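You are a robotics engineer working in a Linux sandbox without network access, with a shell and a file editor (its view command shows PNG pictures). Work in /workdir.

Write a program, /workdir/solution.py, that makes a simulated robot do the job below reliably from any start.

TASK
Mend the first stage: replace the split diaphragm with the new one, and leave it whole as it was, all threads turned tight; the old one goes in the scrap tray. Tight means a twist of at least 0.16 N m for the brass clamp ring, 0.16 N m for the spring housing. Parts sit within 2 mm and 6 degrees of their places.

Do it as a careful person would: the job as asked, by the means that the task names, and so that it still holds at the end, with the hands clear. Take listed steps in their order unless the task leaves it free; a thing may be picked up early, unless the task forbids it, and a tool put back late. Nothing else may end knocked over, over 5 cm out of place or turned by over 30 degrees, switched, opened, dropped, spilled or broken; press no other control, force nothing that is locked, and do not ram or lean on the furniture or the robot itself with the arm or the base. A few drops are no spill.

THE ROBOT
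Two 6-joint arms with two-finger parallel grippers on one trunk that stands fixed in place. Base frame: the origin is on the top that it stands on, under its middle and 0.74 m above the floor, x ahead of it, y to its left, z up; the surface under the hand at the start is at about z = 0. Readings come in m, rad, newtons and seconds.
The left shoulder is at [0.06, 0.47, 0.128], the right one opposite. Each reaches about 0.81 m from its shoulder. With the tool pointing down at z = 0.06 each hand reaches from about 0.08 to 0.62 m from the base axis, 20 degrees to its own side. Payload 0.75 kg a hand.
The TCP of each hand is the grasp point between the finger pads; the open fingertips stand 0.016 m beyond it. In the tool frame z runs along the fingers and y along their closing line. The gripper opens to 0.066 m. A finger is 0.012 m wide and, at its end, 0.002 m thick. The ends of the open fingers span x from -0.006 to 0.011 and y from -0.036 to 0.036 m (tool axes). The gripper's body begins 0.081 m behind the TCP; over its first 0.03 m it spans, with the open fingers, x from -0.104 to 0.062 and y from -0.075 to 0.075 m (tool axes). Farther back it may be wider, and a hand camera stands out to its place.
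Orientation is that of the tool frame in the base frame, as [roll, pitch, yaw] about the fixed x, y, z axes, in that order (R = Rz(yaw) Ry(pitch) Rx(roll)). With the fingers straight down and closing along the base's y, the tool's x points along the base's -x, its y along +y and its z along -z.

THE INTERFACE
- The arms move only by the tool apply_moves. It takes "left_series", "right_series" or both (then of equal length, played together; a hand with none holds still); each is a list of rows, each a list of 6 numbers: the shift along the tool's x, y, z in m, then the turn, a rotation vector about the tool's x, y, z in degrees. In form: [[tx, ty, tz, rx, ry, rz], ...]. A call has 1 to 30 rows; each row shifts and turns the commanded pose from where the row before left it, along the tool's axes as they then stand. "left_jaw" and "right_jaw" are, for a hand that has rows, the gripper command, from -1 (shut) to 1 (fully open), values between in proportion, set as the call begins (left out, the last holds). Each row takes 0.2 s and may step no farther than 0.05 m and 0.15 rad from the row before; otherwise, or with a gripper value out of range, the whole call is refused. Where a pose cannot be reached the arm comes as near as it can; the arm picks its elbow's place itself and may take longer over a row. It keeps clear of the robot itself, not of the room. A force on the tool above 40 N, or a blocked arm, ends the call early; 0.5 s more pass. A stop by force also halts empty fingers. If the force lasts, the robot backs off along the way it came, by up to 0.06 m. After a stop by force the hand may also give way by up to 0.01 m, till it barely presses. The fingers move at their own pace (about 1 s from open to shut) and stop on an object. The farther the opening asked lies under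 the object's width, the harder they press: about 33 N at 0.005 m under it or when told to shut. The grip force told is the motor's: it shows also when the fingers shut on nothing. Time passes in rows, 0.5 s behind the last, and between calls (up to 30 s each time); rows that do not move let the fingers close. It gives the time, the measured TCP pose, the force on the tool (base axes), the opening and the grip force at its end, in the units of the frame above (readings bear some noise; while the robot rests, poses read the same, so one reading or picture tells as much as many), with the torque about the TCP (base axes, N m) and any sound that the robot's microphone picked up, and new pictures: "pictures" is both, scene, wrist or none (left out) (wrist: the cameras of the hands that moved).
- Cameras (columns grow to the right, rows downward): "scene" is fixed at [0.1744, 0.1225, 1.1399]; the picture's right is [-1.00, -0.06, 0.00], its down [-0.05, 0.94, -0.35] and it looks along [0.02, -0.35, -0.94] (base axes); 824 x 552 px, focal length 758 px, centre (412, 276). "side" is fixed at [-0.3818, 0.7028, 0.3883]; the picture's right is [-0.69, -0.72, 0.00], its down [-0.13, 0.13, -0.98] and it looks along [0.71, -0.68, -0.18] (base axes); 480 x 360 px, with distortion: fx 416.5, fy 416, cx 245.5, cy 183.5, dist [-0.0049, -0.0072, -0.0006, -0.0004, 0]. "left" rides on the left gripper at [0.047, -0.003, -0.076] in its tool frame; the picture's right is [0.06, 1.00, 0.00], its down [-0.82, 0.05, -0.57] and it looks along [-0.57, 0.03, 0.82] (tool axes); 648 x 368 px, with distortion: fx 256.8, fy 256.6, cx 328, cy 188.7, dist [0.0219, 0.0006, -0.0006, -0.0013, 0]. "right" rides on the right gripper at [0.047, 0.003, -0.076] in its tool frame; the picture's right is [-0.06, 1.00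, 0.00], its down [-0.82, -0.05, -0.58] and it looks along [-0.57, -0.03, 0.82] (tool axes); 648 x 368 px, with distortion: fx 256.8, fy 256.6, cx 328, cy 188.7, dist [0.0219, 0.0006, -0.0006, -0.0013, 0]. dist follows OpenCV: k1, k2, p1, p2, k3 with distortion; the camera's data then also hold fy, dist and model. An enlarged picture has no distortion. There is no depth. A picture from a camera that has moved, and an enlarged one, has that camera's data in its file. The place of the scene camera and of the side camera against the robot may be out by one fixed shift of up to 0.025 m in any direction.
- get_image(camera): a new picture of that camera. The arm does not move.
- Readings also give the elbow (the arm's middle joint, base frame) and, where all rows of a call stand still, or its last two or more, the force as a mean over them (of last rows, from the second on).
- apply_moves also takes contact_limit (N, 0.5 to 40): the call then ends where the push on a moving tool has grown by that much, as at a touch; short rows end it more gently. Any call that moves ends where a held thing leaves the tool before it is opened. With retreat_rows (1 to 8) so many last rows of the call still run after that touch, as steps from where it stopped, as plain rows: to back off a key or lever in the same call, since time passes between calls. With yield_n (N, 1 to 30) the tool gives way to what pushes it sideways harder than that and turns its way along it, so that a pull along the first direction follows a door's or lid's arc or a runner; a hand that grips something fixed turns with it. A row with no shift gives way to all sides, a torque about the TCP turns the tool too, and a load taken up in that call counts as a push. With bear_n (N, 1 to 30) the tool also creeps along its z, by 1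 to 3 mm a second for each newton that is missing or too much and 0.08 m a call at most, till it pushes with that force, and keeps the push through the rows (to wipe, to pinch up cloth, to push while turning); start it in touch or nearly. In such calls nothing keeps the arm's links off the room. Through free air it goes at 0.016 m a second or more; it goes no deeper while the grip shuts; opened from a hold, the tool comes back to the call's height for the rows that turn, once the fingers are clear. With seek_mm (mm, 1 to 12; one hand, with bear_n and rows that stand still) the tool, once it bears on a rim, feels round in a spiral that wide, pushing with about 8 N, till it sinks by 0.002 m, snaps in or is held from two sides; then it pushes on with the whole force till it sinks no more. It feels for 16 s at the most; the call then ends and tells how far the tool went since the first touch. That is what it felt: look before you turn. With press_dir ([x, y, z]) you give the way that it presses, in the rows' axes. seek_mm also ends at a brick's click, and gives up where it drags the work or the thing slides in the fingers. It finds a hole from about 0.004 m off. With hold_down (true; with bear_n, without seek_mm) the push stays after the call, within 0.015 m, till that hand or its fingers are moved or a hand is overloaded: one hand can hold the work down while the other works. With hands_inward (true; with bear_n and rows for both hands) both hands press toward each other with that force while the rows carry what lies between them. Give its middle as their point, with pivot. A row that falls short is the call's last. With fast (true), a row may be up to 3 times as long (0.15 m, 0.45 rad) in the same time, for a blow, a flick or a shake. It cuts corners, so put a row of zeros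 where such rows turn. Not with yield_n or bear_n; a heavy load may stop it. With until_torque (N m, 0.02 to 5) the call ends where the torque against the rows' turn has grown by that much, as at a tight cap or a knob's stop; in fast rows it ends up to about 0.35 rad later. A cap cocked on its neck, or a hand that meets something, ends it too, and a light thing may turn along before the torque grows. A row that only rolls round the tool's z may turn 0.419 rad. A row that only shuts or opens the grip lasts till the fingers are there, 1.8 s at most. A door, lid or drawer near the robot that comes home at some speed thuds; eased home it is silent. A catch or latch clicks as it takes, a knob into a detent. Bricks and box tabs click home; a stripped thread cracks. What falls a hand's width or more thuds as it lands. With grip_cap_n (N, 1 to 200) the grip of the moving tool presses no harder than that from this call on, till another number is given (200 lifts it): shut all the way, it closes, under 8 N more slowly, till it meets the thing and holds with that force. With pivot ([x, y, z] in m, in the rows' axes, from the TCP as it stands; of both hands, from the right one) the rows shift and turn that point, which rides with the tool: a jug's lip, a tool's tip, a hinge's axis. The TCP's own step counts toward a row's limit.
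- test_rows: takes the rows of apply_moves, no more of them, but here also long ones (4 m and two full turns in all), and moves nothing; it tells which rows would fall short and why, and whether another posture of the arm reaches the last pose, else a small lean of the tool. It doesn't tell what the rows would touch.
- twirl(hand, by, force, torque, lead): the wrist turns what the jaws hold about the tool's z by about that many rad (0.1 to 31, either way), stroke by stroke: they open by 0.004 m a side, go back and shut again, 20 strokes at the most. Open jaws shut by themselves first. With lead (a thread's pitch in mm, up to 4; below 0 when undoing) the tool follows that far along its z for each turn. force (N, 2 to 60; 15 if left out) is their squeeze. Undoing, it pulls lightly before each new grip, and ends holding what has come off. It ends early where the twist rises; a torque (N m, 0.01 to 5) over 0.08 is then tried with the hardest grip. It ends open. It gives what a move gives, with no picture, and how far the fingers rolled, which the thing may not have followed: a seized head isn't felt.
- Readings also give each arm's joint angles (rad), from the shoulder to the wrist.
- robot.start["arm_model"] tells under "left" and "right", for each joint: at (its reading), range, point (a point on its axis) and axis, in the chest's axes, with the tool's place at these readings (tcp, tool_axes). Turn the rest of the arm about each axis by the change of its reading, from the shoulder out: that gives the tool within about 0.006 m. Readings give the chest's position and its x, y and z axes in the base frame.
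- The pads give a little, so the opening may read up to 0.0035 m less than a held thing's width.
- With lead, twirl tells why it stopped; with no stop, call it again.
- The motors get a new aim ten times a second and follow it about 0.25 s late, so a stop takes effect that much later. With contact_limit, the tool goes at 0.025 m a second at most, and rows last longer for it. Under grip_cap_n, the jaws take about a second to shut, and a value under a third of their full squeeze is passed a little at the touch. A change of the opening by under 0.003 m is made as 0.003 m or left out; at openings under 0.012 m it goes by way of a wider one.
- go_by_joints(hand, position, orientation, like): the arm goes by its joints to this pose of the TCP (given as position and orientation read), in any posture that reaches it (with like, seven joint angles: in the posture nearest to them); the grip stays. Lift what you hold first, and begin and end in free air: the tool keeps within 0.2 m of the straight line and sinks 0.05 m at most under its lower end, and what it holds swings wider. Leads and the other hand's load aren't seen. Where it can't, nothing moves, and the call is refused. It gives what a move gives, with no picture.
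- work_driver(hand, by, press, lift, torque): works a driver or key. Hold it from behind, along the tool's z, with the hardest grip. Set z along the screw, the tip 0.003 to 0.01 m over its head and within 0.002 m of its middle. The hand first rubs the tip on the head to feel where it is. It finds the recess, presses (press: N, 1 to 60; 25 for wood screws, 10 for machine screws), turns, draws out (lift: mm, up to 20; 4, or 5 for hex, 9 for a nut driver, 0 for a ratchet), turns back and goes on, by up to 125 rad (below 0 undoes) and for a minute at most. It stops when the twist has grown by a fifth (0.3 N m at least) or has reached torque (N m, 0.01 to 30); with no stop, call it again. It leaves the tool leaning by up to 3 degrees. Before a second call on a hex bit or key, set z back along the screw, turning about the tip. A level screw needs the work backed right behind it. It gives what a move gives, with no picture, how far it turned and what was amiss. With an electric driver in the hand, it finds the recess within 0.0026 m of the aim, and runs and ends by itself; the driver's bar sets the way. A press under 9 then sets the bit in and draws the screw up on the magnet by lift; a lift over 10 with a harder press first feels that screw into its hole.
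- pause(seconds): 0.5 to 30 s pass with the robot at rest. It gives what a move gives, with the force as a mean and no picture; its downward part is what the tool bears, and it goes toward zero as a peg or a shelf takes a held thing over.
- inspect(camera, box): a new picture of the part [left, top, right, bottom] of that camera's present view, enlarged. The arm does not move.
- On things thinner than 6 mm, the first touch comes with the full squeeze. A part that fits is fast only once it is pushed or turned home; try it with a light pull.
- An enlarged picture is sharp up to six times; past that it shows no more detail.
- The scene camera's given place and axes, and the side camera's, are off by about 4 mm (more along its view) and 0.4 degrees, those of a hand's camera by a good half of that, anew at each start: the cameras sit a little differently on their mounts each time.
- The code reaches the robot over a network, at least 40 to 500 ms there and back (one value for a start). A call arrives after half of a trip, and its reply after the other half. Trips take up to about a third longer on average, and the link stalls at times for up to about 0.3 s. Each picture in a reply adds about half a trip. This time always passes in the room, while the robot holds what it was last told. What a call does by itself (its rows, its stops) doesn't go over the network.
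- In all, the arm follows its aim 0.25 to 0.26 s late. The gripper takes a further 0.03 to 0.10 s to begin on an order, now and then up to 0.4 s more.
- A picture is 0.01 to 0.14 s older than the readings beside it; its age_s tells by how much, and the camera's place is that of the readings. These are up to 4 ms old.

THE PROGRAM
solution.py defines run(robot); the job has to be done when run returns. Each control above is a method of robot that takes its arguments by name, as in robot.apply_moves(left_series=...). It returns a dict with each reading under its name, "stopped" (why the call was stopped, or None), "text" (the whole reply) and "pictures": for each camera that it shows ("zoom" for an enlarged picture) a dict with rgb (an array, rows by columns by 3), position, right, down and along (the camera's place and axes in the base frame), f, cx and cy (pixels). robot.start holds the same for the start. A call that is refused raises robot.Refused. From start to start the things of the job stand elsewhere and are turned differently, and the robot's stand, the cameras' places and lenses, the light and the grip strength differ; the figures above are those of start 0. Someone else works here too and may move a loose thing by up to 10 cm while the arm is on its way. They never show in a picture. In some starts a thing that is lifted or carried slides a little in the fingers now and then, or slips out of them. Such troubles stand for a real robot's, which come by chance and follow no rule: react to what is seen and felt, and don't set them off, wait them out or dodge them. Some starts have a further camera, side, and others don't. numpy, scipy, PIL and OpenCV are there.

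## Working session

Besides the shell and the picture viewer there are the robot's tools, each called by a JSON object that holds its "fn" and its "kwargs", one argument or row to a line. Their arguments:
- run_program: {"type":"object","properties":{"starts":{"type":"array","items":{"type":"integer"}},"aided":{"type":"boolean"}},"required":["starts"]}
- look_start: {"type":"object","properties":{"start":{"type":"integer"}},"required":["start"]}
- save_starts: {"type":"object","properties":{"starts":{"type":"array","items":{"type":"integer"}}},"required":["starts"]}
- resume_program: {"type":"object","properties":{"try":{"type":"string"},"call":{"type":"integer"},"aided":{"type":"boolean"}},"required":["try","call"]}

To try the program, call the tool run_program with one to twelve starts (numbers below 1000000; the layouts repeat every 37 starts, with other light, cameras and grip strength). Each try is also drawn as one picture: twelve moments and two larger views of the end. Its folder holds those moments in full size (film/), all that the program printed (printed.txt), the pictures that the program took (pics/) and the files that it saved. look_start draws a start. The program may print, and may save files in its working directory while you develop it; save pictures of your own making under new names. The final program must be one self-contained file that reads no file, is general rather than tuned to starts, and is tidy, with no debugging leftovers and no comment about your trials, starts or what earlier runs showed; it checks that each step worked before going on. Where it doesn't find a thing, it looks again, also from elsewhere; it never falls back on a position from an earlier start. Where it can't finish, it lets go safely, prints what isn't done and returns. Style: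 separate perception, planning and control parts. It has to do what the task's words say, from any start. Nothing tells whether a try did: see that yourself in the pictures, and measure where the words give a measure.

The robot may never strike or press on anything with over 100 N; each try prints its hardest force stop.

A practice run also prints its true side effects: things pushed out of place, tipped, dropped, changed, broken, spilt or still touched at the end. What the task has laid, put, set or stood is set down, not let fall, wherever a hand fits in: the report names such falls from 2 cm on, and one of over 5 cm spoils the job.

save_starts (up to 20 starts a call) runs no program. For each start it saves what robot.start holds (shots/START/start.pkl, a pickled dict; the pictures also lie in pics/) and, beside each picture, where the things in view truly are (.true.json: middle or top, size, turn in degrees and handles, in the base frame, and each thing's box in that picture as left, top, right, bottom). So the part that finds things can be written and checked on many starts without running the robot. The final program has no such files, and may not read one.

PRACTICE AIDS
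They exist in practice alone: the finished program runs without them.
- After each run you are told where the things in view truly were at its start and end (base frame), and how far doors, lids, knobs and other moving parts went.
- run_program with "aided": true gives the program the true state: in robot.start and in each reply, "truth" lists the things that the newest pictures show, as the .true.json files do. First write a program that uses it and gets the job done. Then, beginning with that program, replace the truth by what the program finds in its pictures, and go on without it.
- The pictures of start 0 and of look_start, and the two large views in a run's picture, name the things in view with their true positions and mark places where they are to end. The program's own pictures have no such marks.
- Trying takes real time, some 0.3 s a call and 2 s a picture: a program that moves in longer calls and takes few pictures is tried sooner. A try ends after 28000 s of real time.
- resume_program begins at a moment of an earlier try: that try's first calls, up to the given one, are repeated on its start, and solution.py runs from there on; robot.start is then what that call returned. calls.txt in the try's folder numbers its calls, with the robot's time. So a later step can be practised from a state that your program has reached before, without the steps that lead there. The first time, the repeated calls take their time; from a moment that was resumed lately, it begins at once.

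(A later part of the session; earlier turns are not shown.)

```bash
cd /workdir && ls && cat final.sh mk.sh && wc -l src/*.py && ls runs | tail -5
```

```text
a1.py
a2.py
a3.py
a4.py
audit.py
dev2.py
devlib.py
drift.py
ds.sh
e1.py
e10.py
e11.py
e2.py
e20.py
e21.py
e22.py
e23.py
e24.py
e25.py
e26.py
e27.py
e28.py
e29.py
e3.py
e30.py
e31.py
e4.py
e5.py
e6.py
e7.py
e8.py
e9.py
ev.py
fails.sh
fin.py
final.sh
fitstat.py
hy.py
ins.py
lag.py
last.sh
mk.sh
mont.py
moved.py
o.sh
off.py
pics
plot.py
rs.sh
runs
sd.py
shapes0.py
shots
solution.py
src
src_v1
src_v2
src_v3
src_v4
src_v5
src_v6
start0
sub.py
t1.py
t10.py
t11.py
t12.py
t13.py
t14.py
t15.py
t16.py
t17.py
t18.py
t19.py
t2.py
t20.py
t21.py
t22.py
t23.py
t24.py
t25.py
t26.py
t27.py
t28.py
t3.py
t4.py
t5.py
t6.py
t7.py
t8.py
t9.py
vis.py
#!/bin/bash
cat src/[a-e]_*.py > solution.py; awk 'length>120 {print FNR": "length}' solution.py; python3 -c "import solution"; rm -rf __pycache__; wc -l solution.py
#!/bin/bash
# mk.sh eNN.py [runs/xxx/state_NNN.pkl]
cat src/[a-e]_*.py src/z_dev.py $1 > solution.py
if [ -n "$2" ]; then python3 -c "
import base64,zlib,sys
print('STATE=%r'%base64.b64encode(zlib.compress(open('$2','rb').read())).decode())" >> solution.py; fi
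python3 -c "import ast;ast.parse(open('solution.py').read())"
  104 src/a_geo.py
  507 src/b_see.py
  210 src/c_plan.py
  317 src/d_ctl.py
  497 src/e_job.py
  101 src/z_dev.py
 1736 total
047_start2
047_start4
047_start5
047_start6
047_start77
```

```bash
cd /workdir && cat src/a_geo.py src/c_plan.py src/d_ctl.py
```

```text
"""Replace the split diaphragm of a regulator's first stage, using the right arm.

Pictures of the holder first tell how the arm and its camera differ from their readings.
The upper parts are then taken off and stood on the table, the diaphragm is changed, and
all goes back on in reverse order.  Each part is measured with the hand camera before it
is taken, while it is held and after it is let go.

The file has four parts: geometry, perception, planning and control.  The job at the end
strings them together.  Lengths are in metres and angles in radians.
"""
import itertools
from contextlib import suppress
from dataclasses import dataclass, replace
from functools import partial

import cv2
import numpy as np
from scipy.ndimage import gaussian_filter1d, map_coordinates
from scipy.optimize import least_squares
from scipy.spatial.transform import Rotation

MM = 1e-3
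UP = np.array([0.0, 0.0, 1.0])
UPRIGHT = (0.0, 0.0)  # the tool's lean: about the line along which the fingers close, and sideways
LEVEL = (0.0, 0.0)    # a part's tilt: about the base's x and y


class Trouble(Exception):
    """A step could not be done."""


# =============================================================================
# Geometry
# =============================================================================

def turn(vector):
    """Rotation matrix of a rotation vector."""
    return cv2.Rodrigues(np.asarray(vector, float))[0]


def turn_vector(matrix):
    return Rotation.from_matrix(matrix).as_rotvec()


def about_z(angle):
    return turn([0.0, 0.0, angle])


def pointing_down(yaw, lean=UPRIGHT):
    """Tool axes with the fingers down; at yaw 0 the camera is on the robot's side."""
    return about_z(yaw) @ turn([lean[1], 0.0, 0.0]) @ turn([0.0, lean[0], 0.0]) @ np.diag([-1.0, 1.0, -1.0])


def at_height(xy, z):
    return np.array([xy[0], xy[1], z], float)


def norm(vector):
    return float(np.linalg.norm(vector))


class Chain:
    """Kinematics of the six moving joints of the right arm, in the base frame."""

    MOVING = [0, 1, 3, 4, 5, 6]

    def __init__(self, start):
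        model = start["arm_model"]["right"]
        chest = np.array(start["chest position"], float)
        self.home = np.array(model["at"], float)[self.MOVING]
        self.points = np.array(model["point"], float)[self.MOVING] + chest
        axes = np.array(model["axis"], float)[self.MOVING]
        self.axes = axes / np.linalg.norm(axes, axis=1, keepdims=True)
        self.tcp = np.array(model["tcp"], float) + chest
        self.tool = Rotation.from_matrix(np.array(model["tool_axes"], float).T).as_matrix()

    def _walk(self, joints):
        rot, shift, frames = np.eye(3), np.zeros(3), []
        for point, axis, angle in zip(self.points, self.axes, joints - self.home):
            frames.append((rot @ point + shift, rot @ axis))
            step = turn(axis * angle)
            shift = shift + rot @ (point - step @ point)
            rot = rot @ step
        return rot @ self.tcp + shift, rot @ self.tool, frames

    def forward(self, joints):
        return self._walk(joints)[:2]

    def jacobian(self, joints, point=(0.0, 0.0, 0.0)):
        """Motion of a point that rides with the tool, and the tool's turn, per joint."""
        tcp, axes, frames = self._walk(joints)
        origins, directions = (np.array(column) for column in zip(*frames))
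        return np.vstack([np.cross(directions, tcp + axes @ point - origins).T, directions.T])

    def inverse(self, position, axes, seed):
        joints = np.array(seed, float)
        for _ in range(40):
            tcp, now = self.forward(joints)
            error = np.r_[position - tcp, turn_vector(axes @ now.T)]
            if norm(error) < 1e-7:
                return joints
            step = np.linalg.lstsq(self.jacobian(joints), error, rcond=1e-6)[0]
            joints += step * min(1.0, 0.4 / np.abs(step).max())
        raise Trouble("a pose is out of the arm's reach")


# =============================================================================
# Planning
# =============================================================================

@dataclass(frozen=True)
class Part:
    """A part of the first stage.  Heights are those of its underside over the table."""
    name: str
    shape: Shape
    radius: float
    height: float
    seat: float          # where it sits when all is put together
    entry: float         # where, coming down, it begins to go into or over what is below
    below: float         # the top of what is below it
    width: float         # between the fingers
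    hold: float          # fingertips over its underside
    thread: float = 0.0  # how far it goes down on its thread
    squeeze: float = 200.0  # N, at the most

    @property
    def tips(self):
        """Where its axis passes the fingertips, in the tool frame: on the roll axis if it is to be turned."""
        return np.array([0.9 * MM if self.thread else 3.9 * MM, 0.0, FINGERTIP])

    @property
    def full_turn(self):
        """The angle between loose and tight."""
        return self.thread / LEAD

    def outline(self, place, margin=5 * MM):
        return np.vstack([place + ring_points(self.radius + margin, z, 12)[0] for z in (0, self.height)])


def part_in_mm(name, shape, *lengths):
    return Part(name, shape, *(length * MM for length in lengths))


LEAD = 1.5 * MM / (2 * np.pi)  # of both threads, per radian
OLD_DIAPHRAGM = part_in_mm("split diaphragm", DIAPHRAGM_SHAPE, 13, 13, 85, 90, 90, 8, 7.7)
NEW_DIAPHRAGM = replace(OLD_DIAPHRAGM, name="new diaphragm")
THRUST_RING = part_in_mm("thrust ring", THRUST_RING_SHAPE, 12.5, 8, 88, 90, 98, 25, 4.4)
CLAMP_RING = part_in_mm("clamp ring", CLAMP_RING_SHAPE, 19, 18, 82, 94, 98, 38, 3.0, 4.5)
PAD = part_in_mm("spring pad", PAD_SHAPE, 8.5, 18, 94, 100, 100, 10, 10.5)
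SPRING = part_in_mm("spring with its guide", SPRING_SHAPE, 10, 36, 102, 112, 112, 18, 4.0)
HOUSING = part_in_mm("spring housing", HOUSING_SHAPE, 24, 71.3, 72.4, 100, 138, 48, 14.0, 6.0)
# On its side the housing is reckoned from its neck, and held so lightly that it swings upright.
LYING_HOUSING = replace(HOUSING, shape=LYING_SHAPE, radius=62 * MM, height=40 * MM, width=31 * MM, hold=-6 * MM,
                        thread=0.0, squeeze=3.5)
UPPER_PARTS = [THRUST_RING, CLAMP_RING, PAD, SPRING, HOUSING]
PARKING_ORDER = [SPRING, THRUST_RING, PAD, CLAMP_RING, HOUSING]

# The hand as boxes, each from a height over the fingertips up: height, tool x from, to, half y.
HAND = np.array([(0, -12, 16, 40), (20, -16, 22, 55), (45, -25, 30, 70),
                 (65, -30, 70, 78), (93, -107, 70, 78)]) * MM
FITTINGS = 70 * MM, 75 * MM                   # how far out and up those on the body reach
BEYOND = 0.14                                 # from the holder to the tall things that stand behind it
BESIDE = 0.09                                 # from the holder to the white board on its right
LEANS = (0.0, 0.25, -0.25, 0.45, -0.45, 0.7, -0.7)
LOOKOUT = np.array([0.27, -0.10, 0.26])       # the left end of the line from which the hand looks down on the table
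LOOKOUT_RANGE = (0.14, -0.62), (0.38, 0.06)   # what it can aim at from there


@dataclass
class Obstacle:
    place: np.ndarray
    radius: float
    height: float


def hand_clearance(place, yaw, tip_height, obstacles):
    """The least level distance between the hand over this place and the obstacles."""
    least, axes = 1.0, pointing_down(yaw)
    for obstacle in obstacles:
        x, y, _ = axes.T @ at_height(obstacle.place[:2] - place[:2], 0.0)
        for start, back, front, half in HAND:
            if tip_height + start < obstacle.height + 2 * MM:
                least = min(least, np.hypot(max(back - x, x - front, 0), max(abs(y) - half, 0)) - obstacle.radius)
    return least


def hand_points(width):
    """Points all over the hand's underside, from between its fingertips, when these are round something."""
    tips = [(x, side * (width / 2 + y), 0.0) for x in (-6 * MM, 6 * MM) for y in (0.0, 12 * MM) for side in (-1, 1)]
    return np.array(tips + [(x, y, 6 * MM - start) for start, back, front, half in HAND[1:]
                            for x in np.linspace(back, front, 14) for y in np.linspace(-half, half, 14)])


def lookouts(near):
    """Poses of the tool (place, lean) for looking round a place, each with the point that it looks at.

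    They take in ever farther parts of the table, and then all of them once more from aside.
    """
    aims = np.unique(np.clip(near[:2] + lattice(2.0, 1.0)[:, :2] * [0.11, 0.17], *LOOKOUT_RANGE), axis=0)
    for aside, (x, y) in itertools.product((0.0, 0.12), sorted(aims, key=lambda aim: norm(aim - near[:2]))):
        place = np.minimum(LOOKOUT, [1.0, y, 1.0])
        place[1] += np.copysign(aside, np.mean(LOOKOUT_RANGE, axis=0)[1] - y)
        yield place, ((LOOKOUT[0] + 0.03 - x) / 0.3, 0.0), np.array([x, y, 0.0])


def within(points, frame, half):
    """Which points lie over a level rectangle; frame is its (x, y, yaw)."""
    local = (points[..., :2] - frame[:2]) @ about_z(frame[2])[:2, :2]
    return np.all(np.abs(local) < half, axis=-1)


class Bench:
    """What is known of the things on the table, and where that leaves room."""

    def __init__(self, shoulder):
        self.shoulder = shoulder[:2]
        self.holder = self.tray = None               # (x, y, yaw)
        self.off_centre = np.zeros(2)                # the body's axis from the middle of the holder's plate
        self.stack = [OLD_DIAPHRAGM] + UPPER_PARTS   # what is on the body, from the bottom up
        self.undone = 0.0                            # how far the uppermost part is turned from tight
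        self.places = {}                             # where the other parts were last
        self.spots = {}                              # where they are to stand when off the body

    @property
    def axis(self):
        return self.holder[:2] + self.off_centre

    @property
    def top(self):
        return max([OLD_DIAPHRAGM.below] + [self.height_of(part) + part.height for part in self.stack])

    def height_of(self, part):
        """Of the underside of a part on the body."""
        return part.seat + (np.clip(LEAD * self.undone, 0.0, part.thread) if part is self.stack[-1] else 0.0)

    def holder_outline(self):
        corners = np.array([[1, 1, 0], [1, -1, 0], [-1, 1, 0], [-1, -1, 0]]) * np.r_[PLATE_HALF + 4 * MM, 0]
        return in_base(self.holder, np.vstack([corners + PLATE_TOP * UP, ring_points(0.02, self.top, 8)[0]]))

    def ground(self, points, obstacles=(), margin=0.0):
        """The height of what is under each of these points, or within a margin of that."""
        heights = np.zeros(len(points))
        heights[within(points, self.tray, TRAY_HALF + margin)] = TRAY_RIM
        heights[within(points, self.tray, TRAY_HALF - 6 * MM - margin)] = TRAY_FLOOR
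        heights[within(points, self.holder, PLATE_HALF + margin)] = PLATE_TOP
        heights[points[:, 0] > self.holder[0] + BEYOND - margin] = 0.2
        for thing in obstacles:
            near = np.linalg.norm(points[:, :2] - thing.place[:2], axis=1) < thing.radius + margin
            heights[near] = np.maximum(heights[near], thing.height)
        return heights

    def standing_places(self, part, middle, reach):
        """A fine grid of the places round a point at which a lost part could stand."""
        points = at_height(middle, 0.0) + lattice(reach, 2 * MM)
        points[:, 2] = self.ground(points, self.obstacles(part), part.radius / 2)
        return points[np.isin(points[:, 2], (0.0, TRAY_FLOOR, PLATE_TOP))]

    def obstacles(self, but):
        """What stands up from the table: the first stage, the robot itself and all loose parts but one."""
        return ([Obstacle(self.holder, 26 * MM, self.top), Obstacle(self.shoulder, 0.105, 0.12),
                 Obstacle(np.zeros(2), 0.09, 0.4)]
                + [Obstacle(place, part.radius, place[2] + part.height)
                   for part, place in self.places.items() if part is not but])

    def usual_yaw(self, place):
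        """The hand's turn at a place.

        The fingers close across the arm, the way in which it moves most exactly, except
        where the hand's body would then reach out to what stands beyond the holder.
        """
        if place[0] > self.holder[0] - 0.035 and abs(place[1] - self.holder[1]) > 0.1:
            return np.copysign(np.pi / 2, place[1] - self.holder[1])
        away = place[:2] - self.shoulder
        return float(np.arctan2(away[1], away[0]))

    def holds_for(self, part, form, place, tilt):
        """The ways (yaw, lean) in which the hand has room to take a part in the form that it has, the best first.

        The fingers have to close square to the part's axis.  If that lies, the hand had
        best lean toward its top, so that coming upright helps to raise the part.
        """
        usual = self.usual_yaw(place)
        if form is part:
            holds = [(yaw, (lean, 0.0)) for yaw in usual + np.linspace(-2.4, 2.4, 17) for lean in LEANS]
        else:
            yaws = np.arctan2(-tilt[0], tilt[1]) + np.pi * np.array([-1, 0, 1])
            holds = [(yaw, lean) for yaw in yaws[abs(yaws) < np.pi] for lean in itertools.product(LEANS, LEANS)]
        to_top = turn([tilt[0], tilt[1], 0.0])[:2, 2]
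        holds.sort(key=lambda hold: 20 * norm(pointing_down(*hold)[:2, 2] + 0.25 * to_top) + abs(hold[0] - usual))
        hand, fittings = hand_points(form.width), [Obstacle(self.holder, *FITTINGS)]
        for margin, obstacles in ((3 * MM, self.obstacles(part) + fittings), (-4 * MM, self.obstacles(part))):
            for hold in holds:
                points = place + form.hold * UP + hand @ pointing_down(*hold).T
                if np.all(points[:, 2] > self.ground(points, obstacles, margin) - 1.5 * MM):
                    yield hold

    def parking_spots(self, part):
        """Spots where a part can stand and be taken again, nearest to the holder first.

        The other parts' spots have to stay within the hand's reach too.
        """
        taken = {other: spot for other, spot in self.spots.items() if other is not part}
        obstacles = [Obstacle(spot, other.radius, other.height) for other, spot in taken.items()]
        obstacles += [Obstacle(self.holder, *FITTINGS), Obstacle(self.holder, norm(PLATE_HALF), PLATE_TOP),
                      Obstacle(self.tray, 66 * MM, TRAY_RIM)] + self.obstacles(part)
        grid = [np.array([x, y, 0.0]) for x in np.arange(0.12, 0.33, 0.01) for y in np.arange(-0.28, 0.06, 0.01)]
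        grid.sort(key=lambda place: norm(place[:2] - self.holder[:2]))
        for margin, spot in itertools.product((10 * MM, 3 * MM), grid):
            itself = [Obstacle(spot, part.radius, part.height)]
            if (all(norm(spot[:2] - thing.place[:2]) > part.radius + thing.radius + margin for thing in obstacles)
                    and hand_clearance(spot, self.usual_yaw(spot), part.hold - 3 * MM, obstacles) > margin
                    and all(hand_clearance(place, self.usual_yaw(place), other.hold - 3 * MM, itself) > margin
< truncated lines 313-323 >
... MM)  # leeways along the tool's axes
LOOSELY = (2 * MM, 2 * MM, 1 * MM)


def row_between(pose, goal):
    """The row of apply_moves that leads from one pose (place, axes) to another."""
    shift, twist = pose[1].T @ (goal[0] - pose[0]), turn_vector(pose[1].T @ goal[1])
    return [float(v) for v in np.r_[shift, np.degrees(twist)]]


class Arm:
    """Moves the true tool to wanted poses, in spite of the joints' offsets and friction.

    A joint follows its command only once that lies a certain play ahead of it, so each
    command is the wanted reading plus the joint's sag plus its play on the side to which
    it has to go.  The sag is learnt anew from every move through free air.
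    """

    PLAY = np.array([2.5, 15.0, 8.5, 2.5, 5.5, 4.0]) * 1e-3
    LATTICE = np.array(list(itertools.product(np.linspace(-1, 1, 17), repeat=3)))

    def __init__(self, robot):
        self.robot = robot
        self.chain = Chain(robot.start)
        self.rig = Rig(self.chain, robot.start)
        self._note(robot.start)
        self.command = self.joints.copy()
        self.sag = np.zeros(6)
        self.side = np.zeros(6)
        self.lean = UPRIGHT
        self.drag = 5.0     # the upward force that friction alone gives on the way down
        self.gripped = 0.0  # the opening at which the fingers took hold of something

    # ---- readings ----

    def _call(self, control, **arguments):
        try:
            return getattr(self.robot, control)(**arguments)
        except self.robot.Refused as refusal:
            raise Trouble(f"the robot refused a call: {refusal}") from refusal

    def _note(self, reading):
        self.reading = reading
        angles = np.array(reading["right_joint angles"], float)[Chain.MOVING]
        tcp, axes = read_pose(reading)
        halfway = turn(turn_vector(self.chain.forward(angles)[1] @ axes.T) / 2) @ axes
        self.joints = self.chain.inverse(tcp, halfway, angles)

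    @property
    def opening(self):
        return self.reading["right_gripper_width"]

    @property
    def push(self):
        """The upward force on the tool, with the joints' friction in it."""
        return self.reading["right_contact_force"][2]

    @property
    def twist(self):
        """The torque with which the tool turns clockwise, with the wrist's friction in it."""
        return self.reading["right_torque"][2]

    @property
    def roll_angle(self):
        return self.joints[5]

    @property
    def axes(self):
        return self.rig.tool(self.joints)[1]

    def where(self, point=(0.0, 0.0, 0.0)):
        """The place of a point that rides with the tool."""
        tcp, axes = self.rig.tool(self.joints)
        return tcp + axes @ point

    @property
    def tilt(self):
        """The tool's turn out of the upright, about the base's x and y."""
        return turn_vector(self.axes @ pointing_down(self.yaw).T)[:2]

    def in_tool(self, place):
        return self.axes.T @ (place - self.where())

    @property
    def yaw(self):
        closing, rough = self.axes[:, 1], self.joints[0] - self.joints[5]
        return rough + (np.arctan2(-closing[0], closing[1]) - rough + np.pi) % (2 * np.pi) - np.pi

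    # ---- pictures ----

    def look(self, points=None):
        """A picture of the hand camera; given points, enlarged so that it just shows them."""
        if points is None:
            picture = self._call("get_image", camera="right")["pictures"]["right"]
        else:
            picture = self._call("inspect", camera="right", box=self._box(points))["pictures"]["zoom"]
        view = View(picture, self.rig, self.joints, self.opening + (3 * MM if self.gripped else 0.0))
        self.joints = view.joints
        return view

    def _box(self, points):
        whole = self.rig.whole_view
        whole.joints = self.joints
        whole.place()
        size = np.array(whole.rgb.shape[1::-1], float)
        pixels = np.clip(whole.project(points), 0, size)
        low, high = pixels.min(axis=0), pixels.max(axis=0)
        half = size / 2 * np.clip(((high - low + 16) / size).max(), 1 / 6, 0.98)
        middle = np.clip((low + high) / 2, half, size - half)
        return [float(v) for v in np.r_[middle - half, middle + half]]

    # ---- commands ----

    def _apply(self, rows, command, **options):
        """One call of the robot, whose rows lead to this command; returns why it was stopped, or None."""
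        self._note(self._call("apply_moves", right_series=rows, **options))
        stopped = self.reading["stopped"] or ("out of reach" if "out of reach" in self.reading["text"] else None)
        self.command = self.joints.copy() if stopped else command
        if stopped:
            self._note(self._call("apply_moves", right_series=[[0.0] * 6]))
        if self.opening < self.gripped - 4 * MM:
            self.gripped = 0.0
            raise Trouble("it slipped out of the fingers")
        return stopped

    def _rows(self, last, command):
        """The rows that lead from one joint command to another, each with the command that it reaches."""
        if norm(command[:5] - last[:5]) < 1e-9:
            return [([0.0] * 5 + [float(np.degrees(command[5] - last[5]))], command)]
        row = row_between(self.chain.forward(last), self.chain.forward(command))
        if norm(row[:3]) < 0.048 and norm(row[3:]) < 8.0:
            return [(row, command)]
        return self._rows(last, (last + command) / 2) + self._rows((last + command) / 2, command)

    def _send(self, commands, opening=None, **options):
        """Play joint commands as rows."""
        if opening is not None:
            options["right_jaw"] = float(np.clip(2 * opening / FULL_OPENING - 1, -1, 1))
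            self.gripped = 0.0
        rows, reached = zip(*sum(map(self._rows, [self.command] + commands, commands), []))
        for first in range(0, len(rows), 30):
            stopped = self._apply(list(rows[first:first + 30]), reached[first:first + 30][-1], **options)
            if stopped:
                raise Trouble(f"the arm stopped: {stopped}")

    def _learn(self, before, pushed):
        """After a free move: a joint that was pushed along trails by just its play."""
        lag = self.command - self.joints - self.sag
        moved = pushed & ((self.joints - before) * self.side > 0.0015)
        self.sag += lag - np.where(moved, self.side * self.PLAY, np.clip(lag, -self.PLAY, self.PLAY))
        self.drag += np.clip(self.push - self.drag, -0.1, 1.0)

    def _follow(self, path, free=True, rest=1, **options):
        """Take the joints through these readings."""
        commands, command, held, pushed = [], self.command.copy(), self.joints.copy(), np.zeros(6, bool)
        before = held
        for wanted in path:
            step = wanted - held
            goes = np.abs(step) > np.where(np.sign(step) == self.side, 1e-6, 0.1 * self.PLAY)
            before = np.where(goes & (np.sign(step) != self.side), held, before)
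            self.side = np.where(goes, np.sign(step), self.side)
            held = np.where(goes, wanted, held)
            command = np.where(goes, wanted + self.sag + self.side * self.PLAY, command)
            commands.append(command)
            pushed |= goes
        self._send(commands + [command] * rest, **options)
        if free:
            self._learn(before, pushed)

    def travel(self, places, yaw=None, lean=None, point=(0.0, 0.0, 0.0), pace=0.04, **options):
        """Take a point of the tool along straight lines through the places."""
        yaw = self.yaw if yaw is None else yaw
        self.lean = self.lean if lean is None else lean
        path, joints = [], self.joints
        if abs(yaw - self.yaw) > 0.5:
            goal = np.clip(joints[5] + self.yaw - yaw, -ROLL_LIMIT, ROLL_LIMIT)
            count = int(abs(goal - joints[5]) / 0.38) + 1
            path = [np.r_[joints[:5], roll] for roll in np.linspace(joints[5], goal, count + 1)[1:]]
            joints = path[-1]
        place, axes = self.rig.tool(joints)
        place, last_axes = place + axes @ point, pointing_down(yaw, self.lean)
        for goal in np.atleast_2d(places):
            twist = turn_vector(last_axes @ axes.T)
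            count = int(max(norm(goal - place) / pace, norm(twist) / 0.09)) + 1
            shares = np.cumsum([0.5] + [1.0] * (count - 1) + [0.5]) / count if count > 1 else [1.0]
            for share in shares:
                between = turn(share * twist) @ axes
                joints = self.rig.joints_for(place + share * (goal - place) - between @ point, between, joints)
                path.append(joints)
            place, axes = goal, last_axes
        self._follow(path, **options)

    def step(self, place, point, leeway=EXACT, free=True, **options):
        """A short, exact move: the plain shift that, by the joints' play, ends nearest.

        The leeway tells, along each of the tool's axes, how large a miss is all right.
        """
        scale = np.zeros((5, 6))
        scale[:3, :3], scale[3:, 3:5] = self.axes.T / np.array(leeway)[:, None], np.eye(2) / 0.025
        effect = scale @ self.chain.jacobian(self.joints + self.rig.offsets, point)
        glide = np.linalg.inv(self.chain.jacobian(self.command))[:, :3]
        lag = np.clip(self.command - self.joints - self.sag, -self.PLAY, self.PLAY)
        shift = straight = place - self.where(point)
        wanted = scale @ np.r_[straight, turn_vector(pointing_down(self.yaw, self.lean) @ self.axes.T)]
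        reversal = (0.25 * self.PLAY * np.linalg.norm(effect, axis=0)) ** 2
        for size in (8 * MM, 2.5 * MM, 0.6 * MM):
            shifts = shift + size * self.LATTICE
            ahead = lag + shifts @ glide.T
            moves = ahead - np.clip(ahead, -self.PLAY, self.PLAY)
            costs = (np.sum((moves @ effect.T - wanted) ** 2, axis=1) + (moves * self.side < 0) @ reversal
                     + np.sum((shifts - straight) ** 2, axis=1) / (10 * MM) ** 2)
            shift, move = shifts[costs.argmin()], moves[costs.argmin()]
        before = self.joints
        self.side = np.where(move != 0, np.sign(move), self.side)
        self.shift(shift, **options)
        if free:
            if self.push > self.drag + BLOCKED:
                raise Trouble("something is in the hand's way")
            self._learn(before, move != 0)

    def shift(self, shift, **options):
        """Shift the command as it is, without turning it."""
        position, axes = self.chain.forward(self.command)
        count = int(norm(shift) / (3 * MM)) + 1
        commands = [self.chain.inverse(position + shift * (k + 1) / count, axes, self.command) for k in range(count)]
        self._send(commands + commands[-1:], **options)

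    def is_at(self, place, point, leeway):
        return bool(np.all(np.abs(self.in_tool(place) - point) < leeway))

    def approach(self, place, point, leeway=EXACT, **options):
        """Come down on a place in ever shorter steps; tells whether it got within the leeway."""
        for height in (10 * MM, 5 * MM, 2 * MM):
            if self.where(point)[2] - place[2] > height + 2 * MM:
                self.step(place + height * UP, point, **options)
        for _ in range(4):
            if self.is_at(place, point, leeway):
                return True
            self.step(place, point, leeway, **options)
        return self.is_at(place, point, leeway)

    def press(self, place, point, leeway=EXACT, firmly=False):
        """Go down along the upright through a place until the tool bears on something.

        Returns False if it has passed the place's height without that.
        """
        stalls, stride = 0, 2 * MM
        for _ in range(50):
            before = self.where(point)[2]
            if before < place[2]:
                return False
            self.step(at_height(place, before - stride), point, leeway, free=False)
            sunk, push = (before - self.where(point)[2]) / stride, self.push - self.drag
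            stalls = stalls + 1 if sunk < 0.25 and push > -3 else 0
            if push > (14 if firmly else 9 if sunk > 0.6 else 3.5) or stalls == 3:
                return True
        raise Trouble("the hand does not come down")

    def ease_over(self, place, point):
        """Bring a point of the tool over a place, easing off what it bears on."""
        for _ in range(4):
            goal = at_height(place, self.where(point)[2] + 0.6 * MM)
            if self.is_at(goal, point, np.array([0.5, 0.5, 1.0]) * MM):
                return
            self.step(goal, point, free=False)

    def lift(self, height, pace=0.015, **options):
        """Straight up, with the tool turned as it is."""
        tcp, axes = self.rig.tool(self.joints)
        count = int(abs(height) / pace) + 1
        path = [self.rig.joints_for(tcp + height * (k + 1) / count * UP, axes, self.joints) for k in range(count)]
        self._follow(path, **options)

    def roll(self, angle, rise=0.0, pace=0.38, **options):
        """Turn the tool about its own axis, and let it rise meanwhile; tells whether it was stopped."""
        count = int(abs(angle) / pace) + 1
        row = [0.0, 0.0, float(-rise / count), 0.0, 0.0, float(np.degrees(angle / count))]
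        position, axes = self.chain.forward(self.command)
        command = self.chain.inverse(position - rise * axes[:, 2], axes, self.command)
        command[5] += angle
        return bool(self._apply([row] * count, command, **options))

    def relax(self, rows=1, **options):
        """Put the command amid each joint's play, so that the tool presses on nothing."""
        self._send([self.joints + self.sag] * rows, **options)

    def can_reach(self, tips, yaw, lean=UPRIGHT, margin=0.0):
        """Ask the robot whether the fingertips can come down on a place, also if it is a margin nearer the trunk."""
        poses, joints, axes = [self.chain.forward(self.command)], self.joints, pointing_down(yaw, lean)
        try:
            for nearer, height in ((margin, 0.18), (margin, 0.12), (margin, 0.06), (margin, 0.0), (0.0, 0.0)):
                joints = self.rig.joints_for(tips - FINGERTIP * axes[:, 2] + [-nearer, 0.0, height], axes, joints)
                poses.append(self.chain.forward(joints))
            rows = [row_between(first, second) for first, second in zip(poses, poses[1:])]
            return "fall short" not in self._call("test_rows", right_series=rows)["text"]
        except Trouble:
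            return False

    def set_jaws(self, opening, **options):
        self._send([self.command], opening=opening, **options)

    def shut(self, width):
        """Close the fingers on something of about this width."""
        for _ in range(2):
            if self.reading["right_grasp_force"] < 10:
                self.set_jaws(0.0)
        if abs(self.opening - width) > 3 * MM:
            raise Trouble("the fingers did not close on it as they should")
        self.gripped = self.opening
```

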